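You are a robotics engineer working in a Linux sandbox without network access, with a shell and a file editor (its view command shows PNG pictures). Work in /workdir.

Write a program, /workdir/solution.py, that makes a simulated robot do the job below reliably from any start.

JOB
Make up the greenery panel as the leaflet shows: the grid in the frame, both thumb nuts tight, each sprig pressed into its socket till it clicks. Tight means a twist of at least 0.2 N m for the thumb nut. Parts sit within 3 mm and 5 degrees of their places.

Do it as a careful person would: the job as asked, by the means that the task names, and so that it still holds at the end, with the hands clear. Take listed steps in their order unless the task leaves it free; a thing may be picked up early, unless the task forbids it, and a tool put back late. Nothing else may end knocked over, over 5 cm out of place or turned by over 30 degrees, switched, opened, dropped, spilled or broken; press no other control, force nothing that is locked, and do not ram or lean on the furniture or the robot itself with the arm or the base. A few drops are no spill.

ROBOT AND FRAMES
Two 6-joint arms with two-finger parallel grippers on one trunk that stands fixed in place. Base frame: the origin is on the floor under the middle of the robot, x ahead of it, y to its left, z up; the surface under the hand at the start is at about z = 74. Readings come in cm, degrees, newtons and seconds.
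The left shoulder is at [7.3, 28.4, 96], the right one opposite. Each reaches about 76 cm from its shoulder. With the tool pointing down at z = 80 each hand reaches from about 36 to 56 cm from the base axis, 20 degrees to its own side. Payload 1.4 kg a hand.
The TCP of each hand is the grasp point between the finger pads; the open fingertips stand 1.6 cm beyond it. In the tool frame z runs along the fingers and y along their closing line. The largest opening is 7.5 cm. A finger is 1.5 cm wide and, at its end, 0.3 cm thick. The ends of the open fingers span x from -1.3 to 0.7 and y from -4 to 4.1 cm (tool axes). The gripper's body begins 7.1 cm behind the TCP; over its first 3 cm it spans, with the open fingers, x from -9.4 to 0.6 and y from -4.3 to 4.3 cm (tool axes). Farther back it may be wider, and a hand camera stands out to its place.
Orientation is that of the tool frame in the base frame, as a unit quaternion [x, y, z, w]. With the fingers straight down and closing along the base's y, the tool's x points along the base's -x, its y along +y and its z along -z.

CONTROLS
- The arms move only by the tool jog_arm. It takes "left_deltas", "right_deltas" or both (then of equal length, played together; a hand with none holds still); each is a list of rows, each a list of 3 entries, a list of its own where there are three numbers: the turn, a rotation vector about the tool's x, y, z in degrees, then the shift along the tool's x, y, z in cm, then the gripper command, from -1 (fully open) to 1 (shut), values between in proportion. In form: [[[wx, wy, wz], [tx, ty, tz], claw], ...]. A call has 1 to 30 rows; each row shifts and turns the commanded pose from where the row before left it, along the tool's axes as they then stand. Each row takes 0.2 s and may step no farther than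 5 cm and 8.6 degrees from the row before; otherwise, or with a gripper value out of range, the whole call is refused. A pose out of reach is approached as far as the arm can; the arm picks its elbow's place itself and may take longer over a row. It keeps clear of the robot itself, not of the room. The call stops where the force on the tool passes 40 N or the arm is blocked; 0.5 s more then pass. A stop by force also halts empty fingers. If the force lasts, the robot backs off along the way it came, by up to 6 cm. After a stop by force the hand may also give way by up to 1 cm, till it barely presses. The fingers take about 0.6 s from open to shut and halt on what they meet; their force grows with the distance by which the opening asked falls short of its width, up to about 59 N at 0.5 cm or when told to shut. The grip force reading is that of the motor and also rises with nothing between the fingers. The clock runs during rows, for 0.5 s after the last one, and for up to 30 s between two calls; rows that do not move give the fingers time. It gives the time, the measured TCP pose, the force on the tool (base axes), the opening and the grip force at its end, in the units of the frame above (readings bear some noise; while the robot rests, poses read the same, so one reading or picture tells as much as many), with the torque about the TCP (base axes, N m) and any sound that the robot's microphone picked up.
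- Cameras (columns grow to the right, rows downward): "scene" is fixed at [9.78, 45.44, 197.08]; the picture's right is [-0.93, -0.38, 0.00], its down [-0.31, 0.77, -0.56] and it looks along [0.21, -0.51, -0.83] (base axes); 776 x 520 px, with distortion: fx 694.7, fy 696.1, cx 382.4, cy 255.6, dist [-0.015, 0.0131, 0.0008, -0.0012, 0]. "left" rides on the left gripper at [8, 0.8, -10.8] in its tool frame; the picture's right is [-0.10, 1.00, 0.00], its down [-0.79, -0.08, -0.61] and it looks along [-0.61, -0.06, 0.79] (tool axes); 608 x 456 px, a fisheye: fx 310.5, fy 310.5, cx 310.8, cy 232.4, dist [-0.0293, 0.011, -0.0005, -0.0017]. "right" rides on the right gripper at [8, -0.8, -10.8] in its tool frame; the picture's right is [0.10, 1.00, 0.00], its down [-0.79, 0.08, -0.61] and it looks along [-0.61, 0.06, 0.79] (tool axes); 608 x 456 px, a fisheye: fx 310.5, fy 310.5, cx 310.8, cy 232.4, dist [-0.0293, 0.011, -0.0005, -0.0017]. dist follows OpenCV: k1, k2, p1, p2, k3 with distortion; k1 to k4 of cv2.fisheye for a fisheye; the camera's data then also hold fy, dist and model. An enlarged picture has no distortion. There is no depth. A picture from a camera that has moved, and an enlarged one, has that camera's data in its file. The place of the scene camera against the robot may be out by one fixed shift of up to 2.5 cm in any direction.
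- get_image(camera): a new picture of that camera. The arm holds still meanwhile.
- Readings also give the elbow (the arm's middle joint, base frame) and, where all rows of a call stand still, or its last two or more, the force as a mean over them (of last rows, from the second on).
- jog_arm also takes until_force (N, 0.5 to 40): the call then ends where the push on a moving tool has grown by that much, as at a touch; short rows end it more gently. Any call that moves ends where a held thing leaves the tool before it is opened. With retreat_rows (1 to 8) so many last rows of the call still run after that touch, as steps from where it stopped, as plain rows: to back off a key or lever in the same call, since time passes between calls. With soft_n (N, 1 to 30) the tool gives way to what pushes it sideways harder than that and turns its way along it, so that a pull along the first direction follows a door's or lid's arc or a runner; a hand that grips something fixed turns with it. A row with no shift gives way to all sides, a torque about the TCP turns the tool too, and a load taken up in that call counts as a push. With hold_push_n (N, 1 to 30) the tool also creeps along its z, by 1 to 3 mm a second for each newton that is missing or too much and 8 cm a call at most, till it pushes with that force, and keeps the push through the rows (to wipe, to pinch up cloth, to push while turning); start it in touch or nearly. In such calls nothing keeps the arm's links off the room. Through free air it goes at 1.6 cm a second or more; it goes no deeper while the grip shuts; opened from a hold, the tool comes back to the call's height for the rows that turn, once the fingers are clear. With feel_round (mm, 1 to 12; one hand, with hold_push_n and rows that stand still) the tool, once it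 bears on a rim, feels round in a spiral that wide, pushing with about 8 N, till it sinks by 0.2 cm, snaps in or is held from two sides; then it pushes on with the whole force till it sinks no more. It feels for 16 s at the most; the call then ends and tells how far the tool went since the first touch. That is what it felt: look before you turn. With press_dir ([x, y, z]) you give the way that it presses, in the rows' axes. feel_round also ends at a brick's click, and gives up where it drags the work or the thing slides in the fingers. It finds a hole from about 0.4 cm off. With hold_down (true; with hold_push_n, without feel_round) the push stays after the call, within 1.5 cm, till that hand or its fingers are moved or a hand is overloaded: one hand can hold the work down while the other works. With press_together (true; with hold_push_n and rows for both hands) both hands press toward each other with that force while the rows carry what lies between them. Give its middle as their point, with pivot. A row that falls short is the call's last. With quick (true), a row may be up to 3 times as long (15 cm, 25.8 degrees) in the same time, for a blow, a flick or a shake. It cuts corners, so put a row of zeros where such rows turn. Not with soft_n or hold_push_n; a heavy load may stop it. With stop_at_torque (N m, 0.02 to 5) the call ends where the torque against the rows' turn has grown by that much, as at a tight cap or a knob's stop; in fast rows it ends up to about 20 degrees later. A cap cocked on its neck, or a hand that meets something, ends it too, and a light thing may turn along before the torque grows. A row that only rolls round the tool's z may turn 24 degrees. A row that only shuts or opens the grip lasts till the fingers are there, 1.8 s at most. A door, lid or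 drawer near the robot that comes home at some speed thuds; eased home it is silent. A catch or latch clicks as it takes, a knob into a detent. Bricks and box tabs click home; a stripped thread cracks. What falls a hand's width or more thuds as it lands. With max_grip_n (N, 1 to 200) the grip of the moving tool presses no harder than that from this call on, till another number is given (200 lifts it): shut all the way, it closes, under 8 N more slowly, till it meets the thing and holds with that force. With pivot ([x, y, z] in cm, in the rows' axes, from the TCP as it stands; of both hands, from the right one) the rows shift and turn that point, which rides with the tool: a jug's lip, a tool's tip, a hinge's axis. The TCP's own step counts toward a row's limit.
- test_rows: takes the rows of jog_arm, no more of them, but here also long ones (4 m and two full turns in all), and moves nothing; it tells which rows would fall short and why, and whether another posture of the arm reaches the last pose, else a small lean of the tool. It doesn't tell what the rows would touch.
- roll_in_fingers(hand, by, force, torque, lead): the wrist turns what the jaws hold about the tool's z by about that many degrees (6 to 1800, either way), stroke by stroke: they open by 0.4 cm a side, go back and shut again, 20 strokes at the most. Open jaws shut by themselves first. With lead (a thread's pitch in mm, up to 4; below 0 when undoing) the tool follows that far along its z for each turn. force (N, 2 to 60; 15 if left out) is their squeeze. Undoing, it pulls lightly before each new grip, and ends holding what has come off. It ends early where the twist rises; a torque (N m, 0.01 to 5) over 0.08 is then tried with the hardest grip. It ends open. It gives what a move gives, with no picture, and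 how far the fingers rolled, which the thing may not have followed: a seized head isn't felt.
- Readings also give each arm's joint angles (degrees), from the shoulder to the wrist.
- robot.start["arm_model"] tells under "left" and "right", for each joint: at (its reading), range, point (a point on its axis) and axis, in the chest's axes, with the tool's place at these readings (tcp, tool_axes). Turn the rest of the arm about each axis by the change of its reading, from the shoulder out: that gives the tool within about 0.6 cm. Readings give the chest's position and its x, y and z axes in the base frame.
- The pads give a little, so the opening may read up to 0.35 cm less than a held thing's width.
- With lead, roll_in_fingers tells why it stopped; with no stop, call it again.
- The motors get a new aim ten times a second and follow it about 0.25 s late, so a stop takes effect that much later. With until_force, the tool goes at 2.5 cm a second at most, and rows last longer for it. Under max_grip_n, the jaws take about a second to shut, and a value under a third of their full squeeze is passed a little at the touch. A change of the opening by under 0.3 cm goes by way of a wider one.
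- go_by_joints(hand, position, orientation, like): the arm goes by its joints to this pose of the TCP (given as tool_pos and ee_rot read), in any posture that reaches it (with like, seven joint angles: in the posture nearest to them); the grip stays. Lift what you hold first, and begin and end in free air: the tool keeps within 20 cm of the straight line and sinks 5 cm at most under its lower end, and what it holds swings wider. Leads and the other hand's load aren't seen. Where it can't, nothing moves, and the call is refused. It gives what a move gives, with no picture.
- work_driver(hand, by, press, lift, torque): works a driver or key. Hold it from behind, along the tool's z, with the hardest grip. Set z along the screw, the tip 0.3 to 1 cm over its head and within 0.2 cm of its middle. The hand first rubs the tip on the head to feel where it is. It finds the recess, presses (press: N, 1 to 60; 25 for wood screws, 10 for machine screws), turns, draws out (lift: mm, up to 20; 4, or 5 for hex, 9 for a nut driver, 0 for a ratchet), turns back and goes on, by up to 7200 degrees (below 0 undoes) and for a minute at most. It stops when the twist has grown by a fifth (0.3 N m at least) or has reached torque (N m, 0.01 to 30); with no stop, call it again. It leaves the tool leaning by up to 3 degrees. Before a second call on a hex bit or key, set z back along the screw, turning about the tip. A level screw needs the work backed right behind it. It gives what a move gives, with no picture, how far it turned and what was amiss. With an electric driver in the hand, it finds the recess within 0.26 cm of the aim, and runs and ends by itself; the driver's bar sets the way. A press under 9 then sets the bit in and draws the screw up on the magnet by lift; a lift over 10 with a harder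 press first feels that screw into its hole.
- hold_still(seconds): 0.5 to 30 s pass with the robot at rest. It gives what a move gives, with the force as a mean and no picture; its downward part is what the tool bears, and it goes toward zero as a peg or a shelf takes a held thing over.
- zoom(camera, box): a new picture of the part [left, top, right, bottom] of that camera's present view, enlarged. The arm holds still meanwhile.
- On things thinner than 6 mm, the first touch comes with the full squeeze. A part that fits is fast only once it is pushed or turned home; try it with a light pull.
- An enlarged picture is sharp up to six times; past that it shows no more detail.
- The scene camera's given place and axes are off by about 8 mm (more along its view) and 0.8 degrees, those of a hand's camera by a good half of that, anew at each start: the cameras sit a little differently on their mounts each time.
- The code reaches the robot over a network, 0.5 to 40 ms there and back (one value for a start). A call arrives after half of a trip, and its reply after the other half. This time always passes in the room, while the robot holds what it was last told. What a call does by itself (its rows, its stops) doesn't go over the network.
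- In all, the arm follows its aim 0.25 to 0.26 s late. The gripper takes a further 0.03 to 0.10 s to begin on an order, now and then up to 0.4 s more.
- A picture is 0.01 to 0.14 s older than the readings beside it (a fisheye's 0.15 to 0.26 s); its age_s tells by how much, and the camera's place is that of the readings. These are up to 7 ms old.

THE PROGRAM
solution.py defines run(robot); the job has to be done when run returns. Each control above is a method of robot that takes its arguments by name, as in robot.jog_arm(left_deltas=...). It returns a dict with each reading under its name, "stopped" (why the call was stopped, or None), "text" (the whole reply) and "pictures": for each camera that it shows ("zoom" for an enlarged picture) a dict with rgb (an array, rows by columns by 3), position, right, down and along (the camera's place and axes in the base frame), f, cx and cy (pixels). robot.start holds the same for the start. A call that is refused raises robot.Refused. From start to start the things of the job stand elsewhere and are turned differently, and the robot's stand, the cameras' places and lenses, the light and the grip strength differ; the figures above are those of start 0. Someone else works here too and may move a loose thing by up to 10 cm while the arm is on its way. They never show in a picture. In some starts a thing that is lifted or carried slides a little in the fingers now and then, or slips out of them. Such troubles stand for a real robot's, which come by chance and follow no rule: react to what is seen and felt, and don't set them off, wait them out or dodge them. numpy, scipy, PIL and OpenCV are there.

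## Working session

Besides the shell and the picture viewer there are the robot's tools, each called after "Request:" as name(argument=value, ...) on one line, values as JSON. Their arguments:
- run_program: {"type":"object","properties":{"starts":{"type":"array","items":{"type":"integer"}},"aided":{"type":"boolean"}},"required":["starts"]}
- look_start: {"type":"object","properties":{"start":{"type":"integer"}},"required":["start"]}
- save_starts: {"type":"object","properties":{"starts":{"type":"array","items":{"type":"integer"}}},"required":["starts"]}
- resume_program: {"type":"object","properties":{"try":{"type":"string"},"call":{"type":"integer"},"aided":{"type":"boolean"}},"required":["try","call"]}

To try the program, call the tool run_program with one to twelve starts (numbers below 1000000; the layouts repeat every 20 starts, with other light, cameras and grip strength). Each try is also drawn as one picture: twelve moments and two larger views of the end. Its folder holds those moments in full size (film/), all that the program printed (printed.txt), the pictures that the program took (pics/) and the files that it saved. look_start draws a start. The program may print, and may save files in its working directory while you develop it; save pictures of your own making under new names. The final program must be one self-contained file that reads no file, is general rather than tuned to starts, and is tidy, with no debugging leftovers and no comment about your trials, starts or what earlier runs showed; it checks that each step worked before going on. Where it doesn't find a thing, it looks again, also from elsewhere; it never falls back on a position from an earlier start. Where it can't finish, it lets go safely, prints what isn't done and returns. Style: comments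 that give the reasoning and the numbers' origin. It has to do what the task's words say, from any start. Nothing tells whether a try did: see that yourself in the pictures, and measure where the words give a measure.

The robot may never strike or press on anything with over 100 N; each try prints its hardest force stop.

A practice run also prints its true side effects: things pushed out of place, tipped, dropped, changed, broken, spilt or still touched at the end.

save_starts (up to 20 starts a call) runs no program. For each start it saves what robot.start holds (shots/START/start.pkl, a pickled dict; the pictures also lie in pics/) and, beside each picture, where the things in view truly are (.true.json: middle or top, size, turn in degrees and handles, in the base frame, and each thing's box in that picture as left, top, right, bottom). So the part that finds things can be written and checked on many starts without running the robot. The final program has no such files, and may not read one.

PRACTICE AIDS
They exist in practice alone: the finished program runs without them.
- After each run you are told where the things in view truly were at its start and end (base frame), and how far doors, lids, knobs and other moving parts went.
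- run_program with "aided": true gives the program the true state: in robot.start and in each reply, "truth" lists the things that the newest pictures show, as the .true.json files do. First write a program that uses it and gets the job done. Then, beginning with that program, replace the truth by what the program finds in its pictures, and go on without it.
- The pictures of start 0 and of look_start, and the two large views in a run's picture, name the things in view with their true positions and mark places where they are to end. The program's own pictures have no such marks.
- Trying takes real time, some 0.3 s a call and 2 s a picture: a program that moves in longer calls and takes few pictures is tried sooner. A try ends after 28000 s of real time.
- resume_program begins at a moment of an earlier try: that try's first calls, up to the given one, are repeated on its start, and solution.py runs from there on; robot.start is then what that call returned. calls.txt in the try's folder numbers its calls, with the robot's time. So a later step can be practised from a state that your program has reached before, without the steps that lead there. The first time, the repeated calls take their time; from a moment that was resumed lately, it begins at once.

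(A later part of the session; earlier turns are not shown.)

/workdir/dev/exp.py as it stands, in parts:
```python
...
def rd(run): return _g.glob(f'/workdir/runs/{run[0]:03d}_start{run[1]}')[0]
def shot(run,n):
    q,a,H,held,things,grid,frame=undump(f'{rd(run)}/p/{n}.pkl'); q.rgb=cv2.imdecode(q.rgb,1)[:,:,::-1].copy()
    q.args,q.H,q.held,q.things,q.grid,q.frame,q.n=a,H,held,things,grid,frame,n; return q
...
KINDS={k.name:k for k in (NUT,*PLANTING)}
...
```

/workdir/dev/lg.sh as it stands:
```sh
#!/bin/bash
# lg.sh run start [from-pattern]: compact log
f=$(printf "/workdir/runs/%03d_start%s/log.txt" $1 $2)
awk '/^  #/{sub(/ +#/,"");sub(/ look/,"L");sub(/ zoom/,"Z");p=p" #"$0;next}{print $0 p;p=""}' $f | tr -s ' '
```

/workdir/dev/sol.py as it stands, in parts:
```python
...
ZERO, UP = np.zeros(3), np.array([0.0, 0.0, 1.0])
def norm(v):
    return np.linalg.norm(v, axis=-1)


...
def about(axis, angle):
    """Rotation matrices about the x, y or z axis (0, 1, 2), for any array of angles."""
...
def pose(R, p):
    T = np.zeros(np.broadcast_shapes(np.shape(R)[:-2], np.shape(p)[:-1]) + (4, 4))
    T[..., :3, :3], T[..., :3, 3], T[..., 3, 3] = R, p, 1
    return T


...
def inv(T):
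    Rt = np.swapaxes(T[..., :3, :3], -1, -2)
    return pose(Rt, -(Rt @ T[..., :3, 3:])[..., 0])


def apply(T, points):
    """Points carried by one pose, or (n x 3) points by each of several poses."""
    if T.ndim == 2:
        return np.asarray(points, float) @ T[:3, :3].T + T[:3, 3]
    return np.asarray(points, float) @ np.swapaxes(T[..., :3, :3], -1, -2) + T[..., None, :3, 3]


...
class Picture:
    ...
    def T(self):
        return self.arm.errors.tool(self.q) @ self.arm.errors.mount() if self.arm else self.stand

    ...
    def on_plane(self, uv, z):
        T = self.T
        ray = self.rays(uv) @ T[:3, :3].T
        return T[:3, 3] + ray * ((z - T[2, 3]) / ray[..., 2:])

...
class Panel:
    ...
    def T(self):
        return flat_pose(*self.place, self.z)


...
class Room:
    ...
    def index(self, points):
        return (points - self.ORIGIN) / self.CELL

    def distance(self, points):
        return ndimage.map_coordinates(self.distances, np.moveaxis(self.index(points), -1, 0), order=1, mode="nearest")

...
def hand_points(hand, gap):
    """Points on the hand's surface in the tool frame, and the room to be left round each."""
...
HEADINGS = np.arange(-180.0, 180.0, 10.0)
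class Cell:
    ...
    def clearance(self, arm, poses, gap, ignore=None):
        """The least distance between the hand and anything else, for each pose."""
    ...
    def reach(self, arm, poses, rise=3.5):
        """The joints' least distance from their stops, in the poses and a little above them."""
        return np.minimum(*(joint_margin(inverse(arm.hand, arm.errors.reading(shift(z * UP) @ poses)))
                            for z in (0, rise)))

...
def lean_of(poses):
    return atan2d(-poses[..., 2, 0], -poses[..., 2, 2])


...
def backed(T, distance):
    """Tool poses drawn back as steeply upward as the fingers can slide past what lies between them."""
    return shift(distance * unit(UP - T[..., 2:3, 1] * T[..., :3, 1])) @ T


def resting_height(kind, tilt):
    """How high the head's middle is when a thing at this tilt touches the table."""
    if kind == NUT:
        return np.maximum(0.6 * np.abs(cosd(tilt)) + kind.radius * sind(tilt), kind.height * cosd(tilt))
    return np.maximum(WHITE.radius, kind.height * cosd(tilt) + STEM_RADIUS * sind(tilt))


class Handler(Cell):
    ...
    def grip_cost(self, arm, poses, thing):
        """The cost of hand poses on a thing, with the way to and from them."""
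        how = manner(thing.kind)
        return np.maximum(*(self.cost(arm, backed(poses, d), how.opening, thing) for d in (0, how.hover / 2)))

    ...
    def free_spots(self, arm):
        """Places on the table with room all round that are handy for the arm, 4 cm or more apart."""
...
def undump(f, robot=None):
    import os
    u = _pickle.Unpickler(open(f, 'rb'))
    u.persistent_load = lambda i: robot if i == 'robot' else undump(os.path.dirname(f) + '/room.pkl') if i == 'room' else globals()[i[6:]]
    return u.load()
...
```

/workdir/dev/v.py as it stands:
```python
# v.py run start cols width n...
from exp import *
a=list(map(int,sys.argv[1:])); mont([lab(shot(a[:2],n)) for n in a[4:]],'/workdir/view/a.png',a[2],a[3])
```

View /workdir/view/a.png

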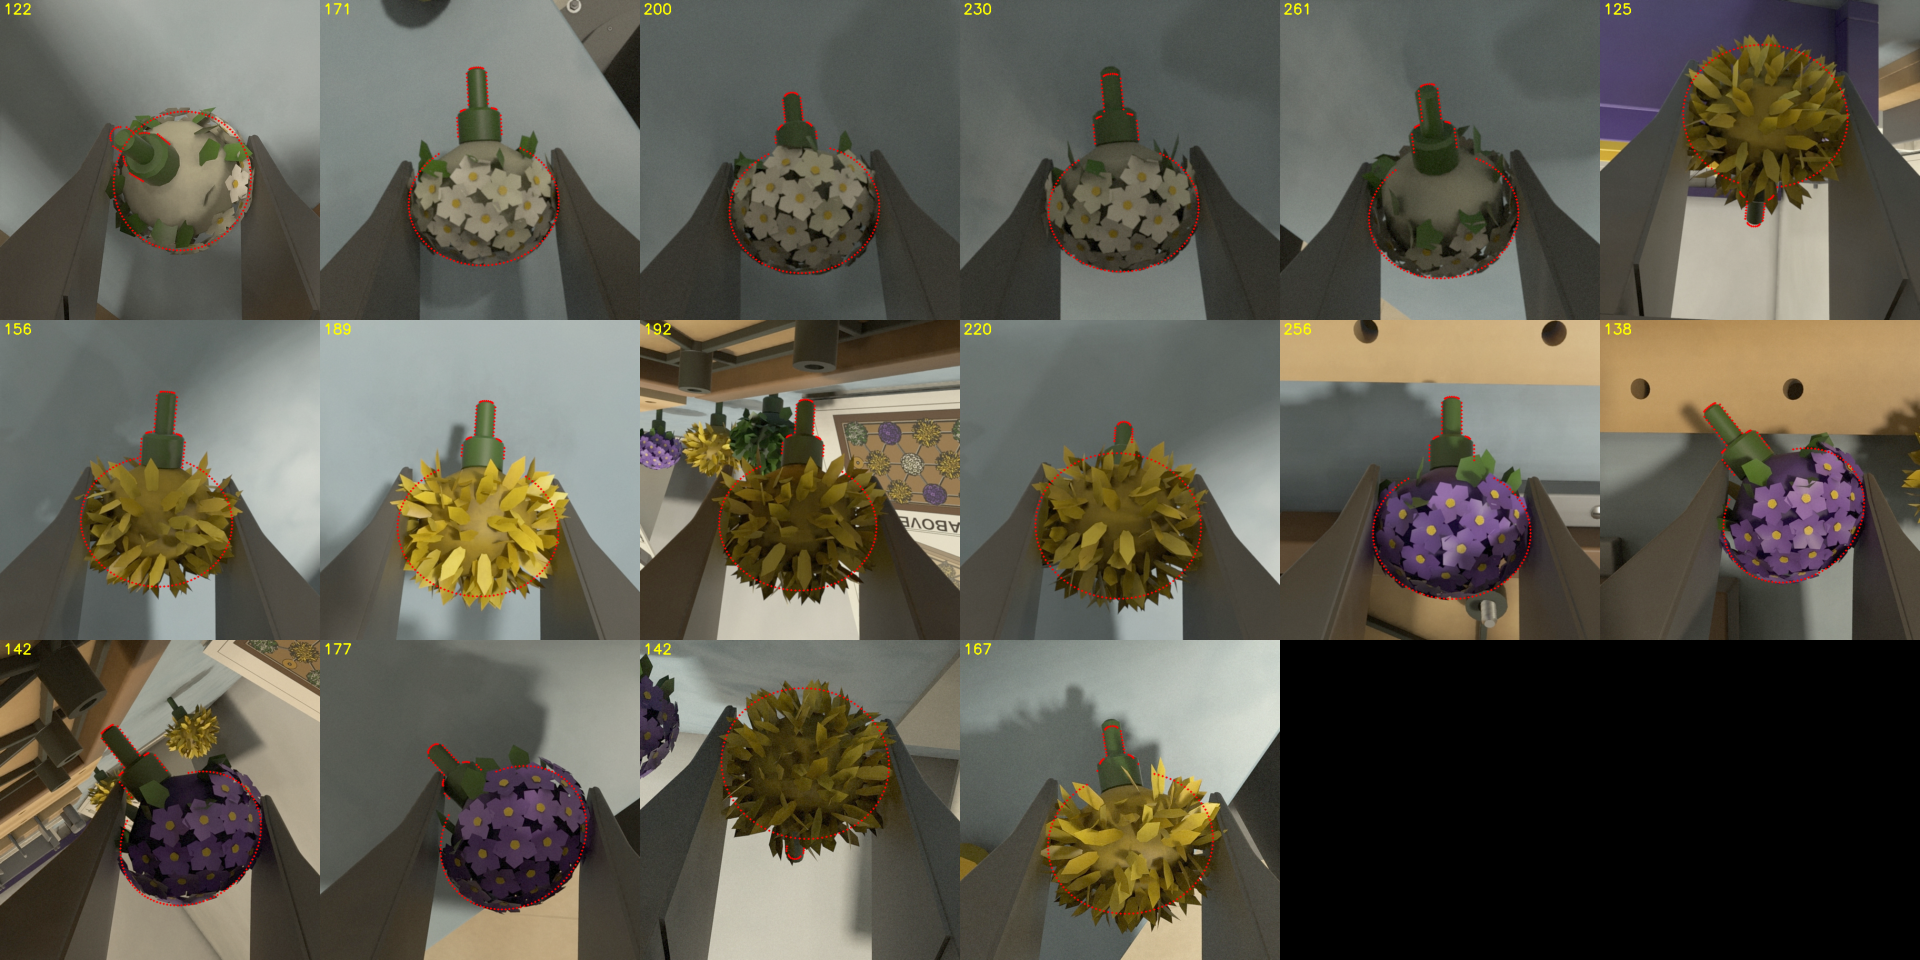

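Request:
run_program(starts=[20,23,28,29])

```text
start 20: the program ran to its end; ended at 439 s after 346 calls; force stops 0; side effects: none; picture: runs/023_start20/film.png
truly, at the start (base frame, cm): lattice grid middle [33.5, 7.9, 74.9], turned 166.0 degrees; thumb nut middle [45.5, -8.5, 75.0], turned -46.0 degrees; boxwood sprig middle [19.3, -61.2, 76.7], turned 84.0 degrees; purple flower sprig middle [40.7, -46.1, 76.0], turned -112.0 degrees; yellow grass sprig middle [23.2, -24.4, 76.7], turned 147.0 degrees; boxwood sprig middle [43.3, -56.3, 77.1], turned -90.0 degrees; yellow grass sprig middle [43.0, -63.9, 76.7], turned 93.0 degrees; white flower sprig middle [17.7, -51.4, 76.7], turned -16.0 degrees; yellow grass sprig middle [55.3, -51.9, 76.7], turned 165.0 degrees; boxwood sprig middle [22.5, -35.9, 76.7], turned 11.0 degrees; yellow grass sprig middle [27.8, -68.5, 76.8], turned 0.0 degrees; purple flower sprig middle [55.0, -61.3, 76.7], turned 136.0 degrees; boxwood sprig middle [53.0, -42.7, 76.7], turned -97.0 degrees; brown box lid flap middle [32.2, 25.0, 74.1], turned to 0.0 degrees (shut 90.0, open 0.0); sprig holder middle [35.2, -53.0, 74.8], turned -90.0 degrees; purple tier middle [25.7, -75.0, 76.5], turned -90.0 degrees
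truly, at the end (base frame, cm): lattice grid middle [39.3, -28.0, 75.8], turned 90.0 degrees; thumb nut middle [52.9, -20.1, 75.0], turned -101.0 degrees; thumb nut middle [45.5, -8.5, 75.0], turned -46.0 degrees; boxwood sprig middle [19.3, -61.2, 76.7], turned 84.0 degrees; purple flower sprig middle [45.2, -24.6, 78.3], turned 124.0 degrees; yellow grass sprig middle [23.2, -24.4, 76.7], turned 147.0 degrees; boxwood sprig middle [43.3, -56.3, 77.1], turned -90.0 degrees; yellow grass sprig middle [43.0, -63.9, 76.7], turned 93.0 degrees; white flower sprig middle [17.7, -51.4, 76.7], turned -16.0 degrees; yellow grass sprig middle [55.3, -51.9, 76.7], turned 165.0 degrees; boxwood sprig middle [22.5, -35.9, 76.7], turned 11.0 degrees; yellow grass sprig middle [45.2, -31.4, 78.3], turned -73.0 degrees; purple flower sprig middle [55.0, -61.3, 76.7], turned 136.0 degrees; boxwood sprig middle [53.0, -42.7, 76.7], turned -97.0 degrees; brown box right back ear middle [21.5, 46.0, 74.1], turned to 0.0 degrees (shut 90.0, open 0.0); brown box right lid wing middle [22.5, 34.9, 74.1], turned to 0.0 degrees (shut 90.0, open 0.0)
truly, parts that move: brown box lid flap turns from 90 (shut) to 0 (open) degrees: 0 at the start, 0 to 0 on the way, 0 at the end; brown box right lid wing turns from 90 (shut) to 0 (open) degrees: 0 at the start, 0 to 0 on the way, 0 at the end; brown box lid turns from 90 (shut) to 0 (open) degrees: 0 at the start, 0 to 0 on the way, 0 at the end; brown box left lid wing turns from 90 (shut) to 0 (open) degrees: 0 at the start, 0 to 0 on the way, 0 at the end; brown box left back ear turns from 90 (shut) to 0 (open) degrees: 0 at the start, 0 to 0 on the way, 0 at the end; brown box back wall turns from 90 (shut) to 0 (open) degrees: -0 at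 the start, -0 to -0 on the way, -0 at the end; brown box right back ear turns from 90 (shut) to 0 (open) degrees: 0 at the start, 0 to 0 on the way, 0 at the end
The panel is made up.

start 23: the program ran to its end; ended at 271 s after 201 calls; force stops 0; side effects: none; picture: runs/023_start23/film.png
truly, at the start (base frame, cm): lattice grid middle [47.7, 7.2, 74.9], turned 1.0 degrees; thumb nut middle [39.6, -9.7, 75.0], turned -117.0 degrees; thumb nut middle [28.9, -33.5, 75.0], turned -34.0 degrees; boxwood sprig middle [44.3, -64.9, 76.7], turned -80.0 degrees; purple flower sprig middle [37.6, -46.9, 76.2], turned 36.0 degrees; yellow grass sprig middle [30.8, -47.0, 76.7], turned -117.0 degrees; boxwood sprig middle [29.7, -39.6, 76.7], turned 114.0 degrees; yellow grass sprig middle [62.6, -63.4, 76.7], turned 127.0 degrees; white flower sprig middle [34.8, -20.9, 76.7], turned -106.0 degrees; yellow grass sprig middle [70.1, -54.7, 76.7], turned -46.0 degrees; boxwood sprig middle [30.1, -27.8, 76.7], turned 99.0 degrees; yellow grass sprig middle [42.5, -56.3, 77.1], turned -90.0 degrees; purple flower sprig middle [37.8, -63.3, 76.7], turned 95.0 degrees; boxwood sprig middle [28.8, -62.2, 76.7], turned -160.0 degrees; purple tier middle [35.7, -75.0, 76.5], turned -90.0 degrees; sprig holder middle [45.2, -53.0, 74.8], turned -90.0 degrees
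truly, at the end (base frame, cm): lattice grid middle [49.1, -28.1, 75.8], turned -90.0 degrees; thumb nut middle [39.6, -9.7, 75.0], turned -117.0 degrees; thumb nut middle [28.9, -33.5, 75.0], turned -34.0 degrees; boxwood sprig middle [44.3, -64.9, 76.7], turned -80.0 degrees; purple flower sprig middle [55.0, -24.7, 78.3], turned 164.0 degrees; yellow grass sprig middle [30.8, -47.0, 76.7], turned -117.0 degrees; boxwood sprig middle [29.7, -39.6, 76.7], turned 114.0 degrees; yellow grass sprig middle [62.6, -63.4, 76.7], turned 127.0 degrees; white flower sprig middle [34.8, -20.9, 76.7], turned -106.0 degrees; yellow grass sprig middle [70.1, -54.7, 76.7], turned -46.0 degrees; boxwood sprig middle [30.1, -27.8, 76.7], turned 99.0 degrees; yellow grass sprig middle [42.5, -56.3, 77.1], turned -90.0 degrees; purple flower sprig middle [37.8, -63.3, 76.7], turned 95.0 degrees; boxwood sprig middle [28.8, -62.2, 76.7], turned -160.0 degrees; brown box right back ear middle [31.5, 46.0, 74.1], turned to 0.0 degrees (shut 90.0, open 0.0); brown box right lid wing middle [32.5, 34.9, 74.1], turned to 0.0 degrees (shut 90.0, open 0.0)
truly, parts that move: brown box lid flap turns from 90 (shut) to 0 (open) degrees: 0 at the start, 0 to 0 on the way, 0 at the end; brown box right lid wing turns from 90 (shut) to 0 (open) degrees: 0 at the start, 0 to 0 on the way, 0 at the end; brown box lid turns from 90 (shut) to 0 (open) degrees: 0 at the start, 0 to 0 on the way, 0 at the end; brown box back wall turns from 90 (shut) to 0 (open) degrees: -0 at the start, -0 to -0 on the way, -0 at the end; brown box right side turns from 90 (shut) to 0 (open) degrees: -0 at the start, -0 to -0 on the way, -0 at the end; brown box right back ear turns from 90 (shut) to 0 (open) degrees: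 0 at the start, 0 to 0 on the way, 0 at the end
The panel is made up.

start 28: the program ran to its end; ended at 380 s after 285 calls; force stops 0; side effects: none; picture: runs/023_start28/film.png
truly, at the start (base frame, cm): lattice grid middle [47.7, 14.0, 74.9], turned 156.0 degrees; thumb nut middle [28.2, -7.3, 75.0], turned 143.0 degrees; thumb nut middle [32.5, -15.7, 75.0], turned -111.0 degrees; boxwood sprig middle [35.8, -52.0, 76.7], turned -176.0 degrees; purple flower sprig middle [47.9, -39.7, 77.1], turned -90.0 degrees; yellow grass sprig middle [52.6, -55.2, 76.7], turned -6.0 degrees; boxwood sprig middle [60.7, -55.1, 76.7], turned 123.0 degrees; yellow grass sprig middle [26.1, -42.2, 76.7], turned -70.0 degrees; white flower sprig middle [32.6, -30.7, 76.8], turned 150.0 degrees; yellow grass sprig middle [64.6, -42.6, 76.7], turned 86.0 degrees; boxwood sprig middle [28.8, -51.1, 76.7], turned -124.0 degrees; yellow grass sprig middle [30.2, -27.6, 76.7], turned -23.0 degrees; purple flower sprig middle [44.1, -54.6, 76.7], turned -55.0 degrees; boxwood sprig middle [63.1, -24.5, 76.7], turned -167.0 degrees; sprig holder middle [45.2, -43.0, 74.8], turned -90.0 degrees; wall frame middle [49.2, -18.0, 75.3], turned -90.0 degrees
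truly, at the end (base frame, cm): lattice grid middle [49.3, -18.0, 75.8], turned 90.0 degrees; thumb nut middle [28.2, -7.3, 75.0], turned 143.0 degrees; thumb nut middle [32.5, -15.7, 75.0], turned -111.0 degrees; boxwood sprig middle [35.8, -52.0, 76.7], turned -176.0 degrees; purple flower sprig middle [47.9, -39.7, 77.1], turned -90.0 degrees; yellow grass sprig middle [52.6, -55.2, 76.7], turned -6.0 degrees; boxwood sprig middle [60.7, -55.1, 76.7], turned 123.0 degrees; yellow grass sprig middle [26.1, -42.2, 76.7], turned -70.0 degrees; white flower sprig middle [47.7, 27.0, 76.8], turned -50.0 degrees; yellow grass sprig middle [64.6, -42.6, 76.7], turned 86.0 degrees; boxwood sprig middle [28.8, -51.1, 76.7], turned -124.0 degrees; yellow grass sprig middle [33.8, 2.1, 75.7], turned 135.0 degrees; purple flower sprig middle [44.1, -54.6, 76.7], turned -55.0 degrees; boxwood sprig middle [63.1, -24.5, 76.7], turned -167.0 degrees; brown box lid flap middle [42.2, 35.0, 74.1], turned to 0.0 degrees (shut 90.0, open 0.0); brown box lid middle [42.2, 45.2, 74.1], turned to 0.0 degrees (shut 90.0, open 0.0)
truly, parts that move: brown box lid flap turns from 90 (shut) to 0 (open) degrees: 0 at the start, 0 to 0 on the way, 0 at the end; brown box right lid wing turns from 90 (shut) to 0 (open) degrees: 0 at the start, 0 to 0 on the way, 0 at the end; brown box lid turns from 90 (shut) to 0 (open) degrees: 0 at the start, 0 to 0 on the way, 0 at the end; brown box right back ear turns from 90 (shut) to 0 (open) degrees: 0 at the start, 0 to 0 on the way, 0 at the end
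aborted

start 29: the program ran to its end; ended at 217 s after 156 calls; force stops 0; side effects: none; picture: runs/023_start29/film.png
truly, at the start (base frame, cm): lattice grid middle [39.3, 23.5, 74.9], turned 7.0 degrees; thumb nut middle [24.4, -4.1, 75.0], turned 35.0 degrees; thumb nut middle [30.9, -10.5, 75.0], turned 115.0 degrees; boxwood sprig middle [32.1, -31.3, 77.1], turned -90.0 degrees; purple flower sprig middle [45.5, -22.4, 76.7], turned 71.0 degrees; yellow grass sprig middle [24.7, -27.6, 76.6], turned 115.0 degrees; boxwood sprig middle [51.4, -33.6, 76.7], turned 102.0 degrees; yellow grass sprig middle [42.9, -31.3, 77.1], turned -90.0 degrees; white flower sprig middle [41.6, -38.9, 76.7], turned -156.0 degrees; yellow grass sprig middle [53.7, -24.7, 77.1], turned -90.0 degrees; boxwood sprig middle [23.2, -39.0, 76.7], turned -46.0 degrees; yellow grass sprig middle [66.3, -25.0, 76.7], turned 87.0 degrees; purple flower sprig middle [34.1, -21.9, 76.7], turned 142.0 degrees; boxwood sprig middle [33.1, -38.5, 76.7], turned -110.0 degrees; wall frame middle [44.2, -3.0, 75.3], turned -90.0 degrees; sprig holder middle [40.2, -28.0, 74.8], turned -90.0 degrees
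truly, at the end (base frame, cm): lattice grid middle [44.3, -3.0, 75.8], turned -90.0 degrees; thumb nut middle [30.9, -10.5, 75.0], turned 115.0 degrees; boxwood sprig middle [32.1, -31.3, 77.1], turned -90.0 degrees; purple flower sprig middle [45.5, -22.4, 76.7], turned 71.0 degrees; yellow grass sprig middle [44.3, 3.8, 78.3], turned 108.0 degrees; boxwood sprig middle [51.4, -33.6, 76.7], turned 102.0 degrees; yellow grass sprig middle [42.9, -31.3, 77.1], turned -90.0 degrees; white flower sprig middle [41.6, -38.9, 76.7], turned -156.0 degrees; yellow grass sprig middle [53.7, -24.7, 77.1], turned -90.0 degrees; boxwood sprig middle [23.2, -39.0, 76.7], turned -46.0 degrees; yellow grass sprig middle [66.3, -25.0, 76.7], turned 87.0 degrees; purple flower sprig middle [34.1, -21.9, 76.7], turned 142.0 degrees; boxwood sprig middle [33.1, -38.5, 76.7], turned -110.0 degrees; purple tier middle [30.7, -50.0, 76.5], turned -90.0 degrees; brown box lid flap middle [37.2, 50.0, 74.1], turned to 0.0 degrees (shut 90.0, open 0.0); brown box right lid wing middle [27.5, 59.9, 74.1], turned to 0.0 degrees (shut 90.0, open 0.0)
truly, parts that move: brown box lid flap turns from 90 (shut) to 0 (open) degrees: 0 at the start, 0 to 0 on the way, 0 at the end; brown box right lid wing turns from 90 (shut) to 0 (open) degrees: 0 at the start, 0 to 0 on the way, 0 at the end
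The panel is made up.
```

```bash
cd /workdir; dev/lg.sh 23 28 | sed -n '/== white/,$p'; echo; dev/lg.sh 23 20 | sed -n '/== yellow/,$p'
```

```text
== white sprig 22.4 115.8
study 0.66 [ 0.29 0.06 -0.09 -0.12 0.01 -0.05] #88L
study 0.68 [ 0.18 0.27 0.13 -0.08 -0.14 -0.01] #91L
study 0.69 [ 0.05 0.03 -0.26 -0.12 0.07 -0.06] #94L
study 0.7 [-0.06 0.08 -0.21 -0.31 -0.09 -0.07] #97L
stem -0.15 0.86 [ 0.74 -0.07 -0.67] #100L #101Z #104L #105Z
stem fit 59 0.64 [ 0.7 -0.1 -0.71] [-0.02 0.04 0.01]
stem -0.15 1.55 [ 0.73 -0.14 -0.67] #108L #109Z #112L #113Z
stem fit 132 0.65 [ 0.71 -0.12 -0.7 ] [-0.05 -0. 0.05]
located white sprig [ 32.64 -30.86 75.85] [ 0.71 -0.12 -0.7 ] 0.65
plan 9.38 right [ 0.7 -0.5 -0.51]
ASIDE yellow sprig [ 30.5 -28. 77.85]
stem 0.55 0.55 [0. 0. 1.] #116L #117Z #120L #121Z
located yellow sprig [ 30.15 -27.53 77.81] [0. 0. 1.] 0.71
plan 0.0 right [ 0.47 -0. 0.88]
take 0.74 [ 0.09 -0.01 0.03] #125Z
take 0.63 [-0. 0.15 -0.08] #127Z
gap 4.18 [-0.36 0. 0.27]
 inhand 38 0.58 [ 0. 0. -0.05 0. -0.1 ] #132Z
 instem 22 0.71 [-1.67 -0.48 0. -0. -0.01 0.02]
lay 5.6 [33.55 5.05 76.39] [-0.64 0.53 0.56]
stem -0.35 0.55 [ 0.46 0.07 -0.88] #155L #156Z #160L #161Z
stem fit 44 0.46 [ 0.93 -0.38 0.01] [ 0.16 -0.06 -0.02]
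stem -0.95 0.71 [ 0.8 -0.21 -0.56] #164L #165Z #168L #169Z
stem fit 168 0.9 [ 0.7 -0.11 -0.71] [-0.13 0.03 0.02]
located white sprig [ 32.53 -30.86 75.8 ] [ 0.7 -0.11 -0.71] 0.9
plan 8.46 right [ 0.91 -0. -0.41]
take 0.67 [-0.14 -0.03 -0.01] #173Z
take 0.68 [-0.04 -0. 0. ] #175Z
gap 4.07 [-0.2 -0.08 0.23]
 inhand 51 0.66 [ 0. 0. -0.18 0. -0.13] #178Z
 instem 27 0.6 [-0.44 -0.89 0. -0.01 0.02 -0.01]
lay 22.31 [44. 5. 76.17] [ 0.35 -0.6 -0.72]
stem -0.15 0.74 [ 0.32 -0.72 -0.62] #200L #201Z #205L #206Z
stem fit 86 0.9 [ 0.29 -0.65 -0.7 ] [-0.03 0.11 0.04]
stem -0.65 0.97 [ 0.32 -0.72 -0.62] #209L #210Z #213L #214Z
stem fit 137 0.71 [ 0.27 -0.65 -0.71] [-0.07 0.08 0.03]
located white sprig [44.15 5.37 75.72] [ 0.27 -0.65 -0.71] 0.71
plan 9.01 right [ 0.91 -0. -0.41]
take 0.63 [ 0.09 -0.07 0.01] #218Z
take 0.69 [ 0.07 -0. 0. ] #220Z
gap 4.07 [-0.36 0.09 0.09]
 inhand 55 0.71 [ 0. 0. -0.06 0. -0.05] #223Z
 instem 33 0.73 [-1.15 -1. 0. 0. 0.02 -0.01]
lay 22.3 [34. 15. 76.17] [-0.65 0.24 -0.72]
stem -0.85 0.6 [-0.62 -0.49 -0.62] #248L #249Z #252L #253Z
stem fit 50 0.54 [-0.58 -0.47 -0.66] [0.12 0.08 0.02]
stem -1.65 0.31 [-0.37 -0.92 -0.1 ] #256L #257Z #260L #261Z
stem fit 42 0.23 [-0.58 -0.49 -0.65] [ 0.04 -0.03 -0.1 ]
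located white sprig [35.66 17.45 76.26] [-0.37 -0.92 -0.1 ] 0.34
plan 4.62 left [ 0.75 -0.5 0.43]
study 0.74 [ 0.08 0.17 0.01 -0.05 0.07 0.25] #266L
study 0.72 [ 0.03 0.27 -0.02 -0.06 0.06 0.37] #269L
study 0.68 [ 0.07 0.27 -0.16 -0.1 0.1 0.32] #272L
study 0.7 [ 0.09 0.22 -0.21 -0.16 0.16 0.35] #275L
MOVED [35.66 17.45 76.26] [45.16 24.45 76.55] #278L #279Z #282L #283Z
plan 2.0 left [ 0.87 -0. 0.5 ]
ABORT

== yellow sprig 22.3 122.7
study 0.7 [-0.04 0.02 0.06 0.14 -0.02 -0.02] #92L
study 0.69 [ 0.41 -0.03 0.08 0.14 0.09 0. ] #95L
study 0.69 [ 0.26 0.1 -0.01 0.02 0.1 -0. ] #99L
study 0.71 [ 0.17 -0.15 0.07 0.12 -0.07 0.02] #103L
stem -0.05 0.92 [-0.1 0.63 -0.77] #106L #107Z #110L #111Z
stem fit 75 0.74 [-0.14 0.6 -0.79] [ 0.02 -0.03 0.12]
stem -0.55 1.52 [-0.12 0.58 -0.81] #115L #116Z #119L #120Z
stem fit 142 0.71 [-0.14 0.61 -0.78] [-0.04 0.02 0.05]
located yellow sprig [ 28.91 -67.37 76.01] [-0.14 0.61 -0.78] 0.71
plan 9.19 right [ 0.7 -0.5 -0.51]
take 0.59 [ 0.03 -0.11 0. ] #124Z
BLOCKED [ 0.16 -2.28 2.4 ] [-1.5, 2.5, 16.7]
stem -0.45 0.77 [ 0. 0. -1.] #130L #131Z #134L #135Z
stem fit 54 0.61 [-0. 0.02 -1. ] [-0.03 -0.02 -0.02]
stem -0.45 1.19 [ 0. 0. -1.] #138L #139Z #142L #143Z
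stem fit 106 0.62 [-0. 0.02 -1. ] [-0.03 -0. -0.12]
located yellow sprig [ 28.42 -66.37 75.65] [-0. 0.02 -1. ] 0.62
plan 9.87 right [ 0.31 -0. -0.95]
take 0.68 [0.19 0.13 0.03] #148Z
take 0.63 [0.06 0.03 0.02] #151Z
gap 4.17 [-0.39 0.1 0.29]
 inhand 37 0.51 [ 0. 0. 0.02 -0. -0.02] #156Z
 instem 31 0.84 [-0.95 1.93 0. -0.01 0.02 0.01]
lay 23.42 [36. -3. 76.17] [ 0.35 -0.6 -0.72]
stem -0.05 0.89 [ 0.25 -0.65 -0.72] #177L #178Z #182L #183Z
stem fit 85 0.97 [ 0.28 -0.63 -0.72] [-0.02 0.09 -0. ]
stem -0.55 1.9 [ 0.25 -0.65 -0.72] #186L #187Z #190L #191Z
stem fit 122 0.69 [ 0.28 -0.63 -0.72] [-0. 0.02 -0.04]
located yellow sprig [36.03 -2.58 75.91] [ 0.28 -0.63 -0.72] 0.69
plan 8.41 right [ 0.91 -0. -0.41]
take 0.62 [-0.02 0.03 0. ] #195Z
take 0.53 [-0.03 0.01 0.01] #197Z
gap 4.11 [-0.26 -0. 0.18]
 inhand 34 0.49 [0. 0. 0.09 0. 0.04] #200Z
 instem 38 0.88 [ 2.51 0.34 0. 0.02 -0. -0.01]
lay 20.65 [36. -3. 76.17] [ 0.77 -0.64 -0. ]
MOVED [36.81 -2.16 76.38] [35.31 -4.16 76.55] #220L #221Z #225L #226Z
plan 4.47 right [0.68 0.5 0.53]
stem -0.44 0.81 [ 0.77 -0.64 0.03] #232L #233Z #237L #238Z
stem fit 41 0.51 [ 0.76 -0.64 -0.03] [-0.03 -0.06 -0.07]
stem -0.55 1.34 [ 0.77 -0.64 0.03] #241L #242Z #245L #246Z
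stem fit 118 0.68 [ 0.74 -0.67 -0. ] [ 0.02 -0.11 0.02]
located yellow sprig [35.25 -4.3 76.11] [ 0.74 -0.67 -0. ] 0.68
plan 6.58 right [0.61 0.71 0.35]
take 0.75 [-0.19 0.2 0.02] #250Z
take 0.69 [0.01 0. 0.02] #252Z
gap 4.02 [-0.28 -0.06 0.24]
 inhand 42 0.68 [ 0. 0. 0.1 -0. 0.01] #255Z
 instem 39 0.97 [-1.17 -0.97 0. 0.09 -0.05 -0.01]
 inhand 33 0.54 [ 0. 0. 0.06 -0. -0.01] #258Z
 instem 32 0.8 [ 0.21 -0.24 0. -0.02 0.02 0.04]
 socket 49 0.5 [0.23 0.02 0.01]
 sunk [-0.04 0.05 -0.64] [-0.6, -1.0, 2.0]
 press [0.12 0.04 0.04] [0.1, -0.5, 2.1] heard: snap
checkpoint 1 call 274
== purple sprig 22.3 362.8
stem -0.45 0.22 [-0.3 -0.17 0.94] #278L #279Z #282L #283Z
stem fit 7 0.35 [-0.29 -0.23 0.93] [-0. 0.01 0.01]
stem -0.38 0.2 [-0.46 -0.1 0.88] #286L #287Z #290L #291Z
stem fit 53 0.45 [-0.07 0.71 0.7 ] [0.05 0.05 0.01]
located purple sprig [ 41.31 -44.64 76.93] [-0.07 0.71 0.7 ] 0.45
plan 1.82 right [ 0.69 -0. 0.72]
take 0.9 [ 0.07 -0.08 -0.01] #295Z
take 0.94 [ 0.02 -0.08 -0.02] #297Z
gap 4.08 [-0.31 0.04 0.24]
 inhand 54 0.95 [ 0. 0. -0.06 -0. -0.02] #301Z
 instem 43 0.91 [-0.54 0.9 0. -0.02 0.03 0.01]
 inhand 54 0.93 [ 0. 0. 0. -0. 0.04] #304Z
 instem 43 0.91 [-0.34 -0.03 0. 0. -0.01 0.01]
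 socket 43 0.56 [ 0.21 -0.02 0.01]
 sunk [-0. -0.05 -0.18] [-2.3, 0.0, 4.7]
 inhand 52 0.9 [ 0. 0. -0. -0. 0.02] #316Z
 instem 41 0.87 [ 1.56 0.34 0. 0. -0.01 -0. ]
 socket 19 0.19 [-0.11 0.09 -0.01]
 RIM [ 0.12 -0.14 -0.19] [-0.18 0.08 -0.05]
 sunk [ 0.01 -0.03 0.11] [-2.7, 1.3, 7.1]
 inhand 51 0.91 [ 0. 0. 0.05 -0. 0.09] #325Z
 instem 39 0.87 [ 2.43 0.06 0. 0.02 -0.01 0.03]
 socket 48 0.49 [-0.08 0.06 -0. ]
 RIM [ 0.26 -0.23 0.04] [ 0.43 -0.36 -0.05]
 sunk [-0.05 0.06 -0.73] [0.5, -0.6, 1.0]
 press [ 0.11 -0.12 -0.05] [-1.8, 1.8, 7.7] heard: snap
checkpoint 0 call 344
== drawing back 22.3 433.9
```

```bash
cd /workdir/dev; python3 v.py 23 20 4 480 106 110 115 119 107 116 124 131; cat > t9.py <<'E'
from exp import *
run=(23,28)
job,left,_=undump(rd(run)+'/cp1.pkl')
p=shot(run,178); arm=job.arms[1]; arm.q=p.arm.q; job.things=p.things; thing=p.held; H=p.H
for t in job.things+[thing]: t.kind=KINDS[t.kind.name]
print(lean_of(inv(H)))
turns=about(2,HEADINGS[::2])
for spot,space in job.free_spots(arm):
  for tilt in (56,66,90,136):
    lying = pose(turns, spot) @ pose(about(1, tilt), [0, 0, resting_height(thing.kind, tilt)])
    poses = lying[:, None] @ pose(turns, ZERO) @ inv(H)
    c=job.grip_cost(arm,poses,thing); T=poses.reshape(-1,4,4)[c.argmin()]
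    print(spot,space,tilt,c.min(),lean_of(T),job.clearance(arm,T[None],5.6),job.reach(arm,T[None]))
E
python3 t9.py
```

```text
114.21703807476314
[44.  5. 74.] 7.566372975210778 56 24.165641734406 58.60835242741963 [-0.55] [20.98]
[44.  5. 74.] 7.566372975210778 66 2.299165333178562 48.565248190457986 [0.52] [30.6]
[44.  5. 74.] 7.566372975210778 90 3.1354684761560074 24.24393717340638 [0.44] [33.48]
[44.  5. 74.] 7.566372975210778 136 0.21870971794882316 -22.236033228998785 [0.85] [15.22]
[34. -3. 74.] 5.315072906367325 56 24.165641734406 58.60835242741963 [-0.55] [28.05]
[34. -3. 74.] 5.315072906367325 66 2.299165333178562 48.565248190457986 [0.52] [22.48]
[34. -3. 74.] 5.315072906367325 90 3.1354684761560074 24.24393717340638 [0.44] [31.65]
[34. -3. 74.] 5.315072906367325 136 0.21870971794882316 -22.236033228998785 [0.85] [17.88]
[44.  9. 74.] 8.813651105896572 56 24.165641734406 58.60835242741963 [-0.55] [33.54]
[44.  9. 74.] 8.813651105896572 66 2.299165333178562 48.565248190457986 [0.52] [43.65]
[44.  9. 74.] 8.813651105896572 90 3.1354684761560074 24.24393717340638 [0.44] [16.25]
[44.  9. 74.] 8.813651105896572 136 0.2457325575861951 -22.236033228998785 [0.85] [13.77]
[34. 15. 74.] 7.6848891575906 56 24.165641734406 58.60835242741963 [-0.55] [24.41]
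[34. 15. 74.] 7.6848891575906 66 2.299165333178562 48.565248190457986 [0.52] [63.79]
[34. 15. 74.] 7.6848891575906 90 3.1354684761560074 24.24393717340638 [0.44] [15.16]
[34. 15. 74.] 7.6848891575906 136 0.21870971794882316 -22.236033228998785 [0.85] [16.91]
[40. 13. 74.] 7.923285716418645 56 24.165641734406 58.60835242741963 [-0.55] [29.52]
[40. 13. 74.] 7.923285716418645 66 2.299165333178562 48.565248190457986 [0.52] [34.98]
[40. 13. 74.] 7.923285716418645 90 3.1354684761560074 24.24393717340638 [0.44] [22.62]
[40. 13. 74.] 7.923285716418645 136 0.7302356616027497 -22.20607741676879 [0.84] [9.79]
```

View /workdir/view/a.png

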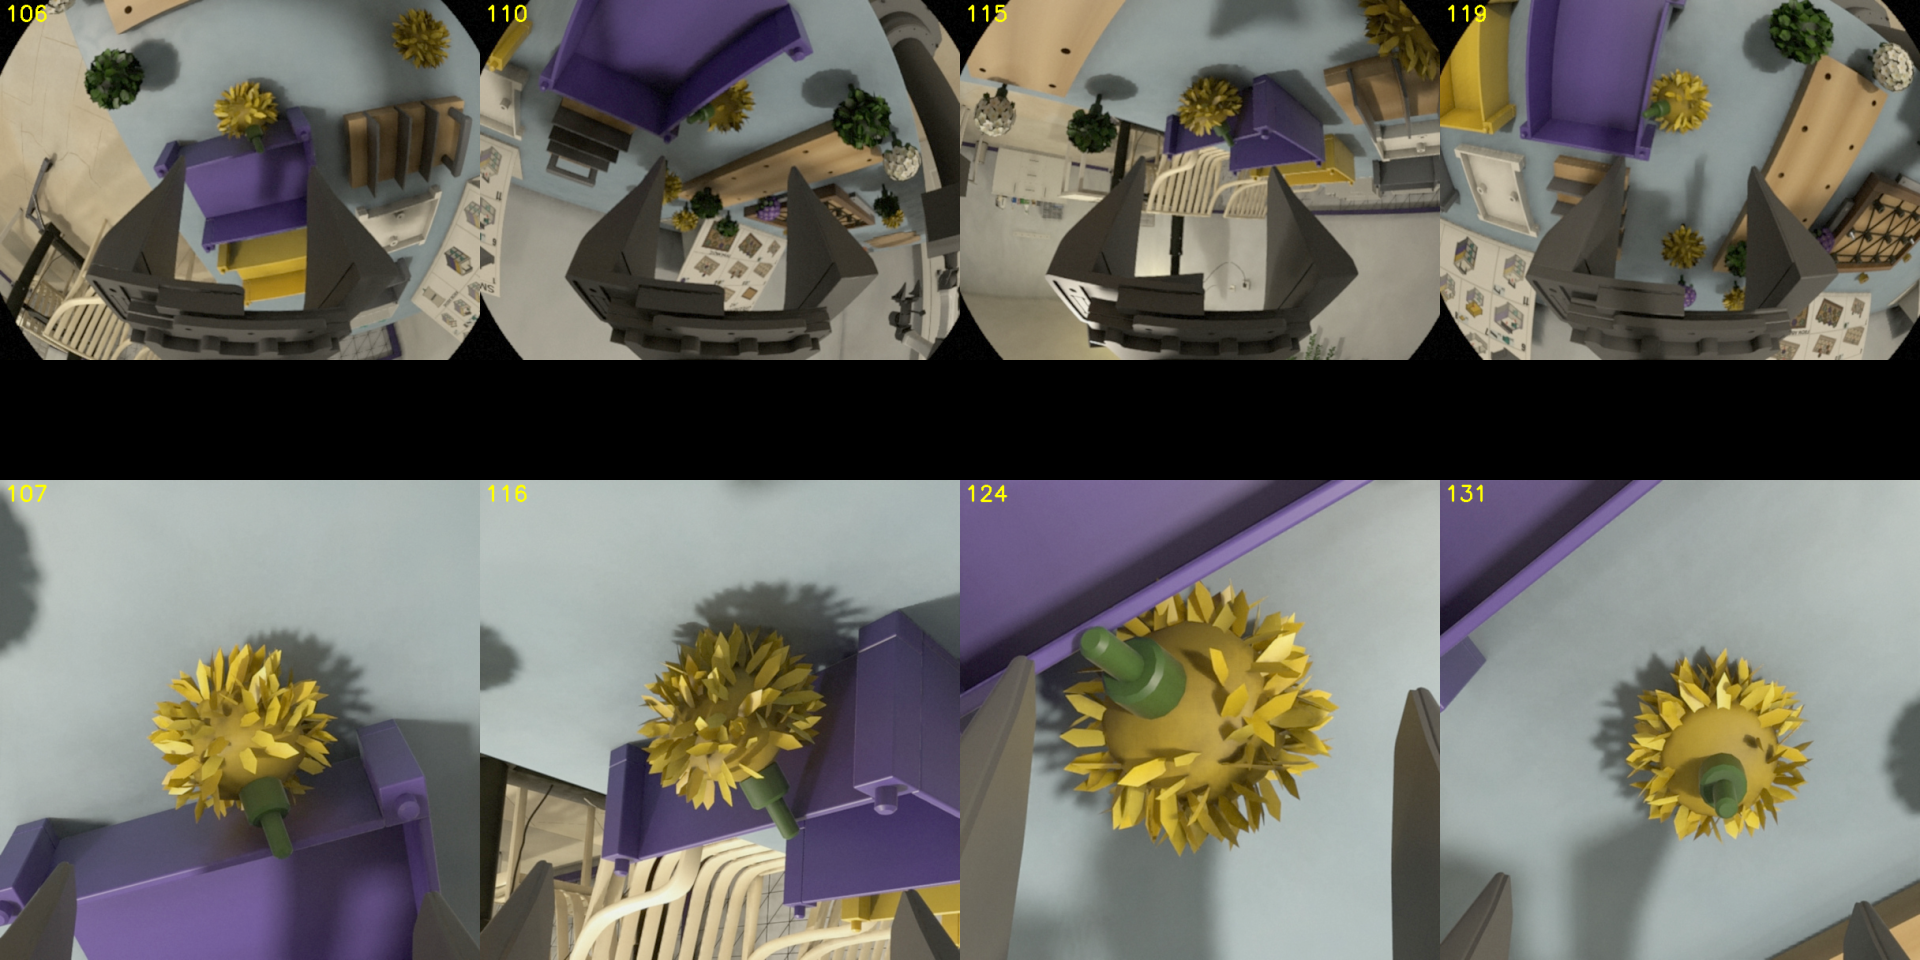

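```bash
cd /workdir/dev; cat > t10.py <<'E'
from exp import *
run=(23,20)
job,left,_=undump(rd(run)+'/cp1.pkl')
r=job.room
i0,j0=r.index(np.array([20,-76,74]))[:2].astype(int)
print('y',np.arange(-76,-62,.5)[::2])
for i in range(i0,i0+32): print('%5.1f'%(r.cells[i,0,0]),''.join({0:'.',2.0:'2',3.8:'4',5.5:'5'}.get(round(h,1),'#') for h in r.height[i,j0:j0+28]))
p=shot(run,119); print(p.on_plane(np.array([[1650-1440,150],[1668-1440,30]])*608/480,79))
p=shot(run,124); print(p.arm.T); t=min(p.things,key=lambda t:norm(t.centre-[29,-67,76]))
T=p.arm.T
for d in (0,1,2,3,4.5):
    P=backed(T,-d); pts,room=hand_points('right',5.6); X=apply(P,pts); dd=r.distance(X)-room; print(d,dd.min(),X[dd.argmin()],X[0],X[52])
E
python3 t10.py
```

```text
y [-76. -75. -74. -73. -72. -71. -70. -69. -68. -67. -66. -65. -64. -63.]
 20.0 ............................
 20.5 ............................
 21.0 4545555555555...............
 21.5 55555555555555..............
 22.0 5555555555555...............
 22.5 5555555555555...............
 23.0 5555555555555...............
 23.5 5555555555555...............
 24.0 5555555555555...............
 24.5 5555555555555...............
 25.0 5555555555555...............
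 25.5 5555555555555...............
 26.0 555555555555................
 26.5 5555555555..................
 27.0 555555555...................
 27.5 55555555....................
 28.0 5555555.....................
 28.5 5555555.....................
 29.0 5555555.....................
 29.5 5555555.....................
 30.0 555555......................
 30.5 5555555.....................
 31.0 55555555....................
 31.5 55555555....................
 32.0 555555555...................
 32.5 55555555555.................
 33.0 555555555555................
 33.5 55555555555.................
 34.0 22..........................
 34.5 ............................
 35.0 ............................
 35.5 ............................
[[ 32.16 -68.82  79.  ]
 [ 23.54 -69.54  79.  ]]
[[ -0.52  -0.84  -0.17  28.42]
 [ -0.75   0.54  -0.37 -67.42]
 [  0.4   -0.06  -0.91  80.97]
 [  0.     0.     0.     1.  ]]
0 2.0608770847320557 [ 30.98 -69.35  79.52] [ 25.44 -67.01  79.61] [ 30.13 -70.06  79.97]
1 1.9217970371246338 [ 30.82 -70.02  79.93] [ 25.49 -67.05  78.62] [ 30.18 -70.09  78.97]
2 1.644893765449524 [ 30.87 -70.05  78.93] [ 25.55 -67.08  77.62] [ 30.24 -70.12  77.97]
3 1.4269412755966187 [ 31.3  -69.85  78.87] [ 25.6  -67.12  76.62] [ 30.29 -70.16  76.97]
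4.5 1.1757472276687622 [ 31.75 -54.19  77.73] [ 25.68 -67.17  75.12] [ 30.37 -70.21  75.47]
```

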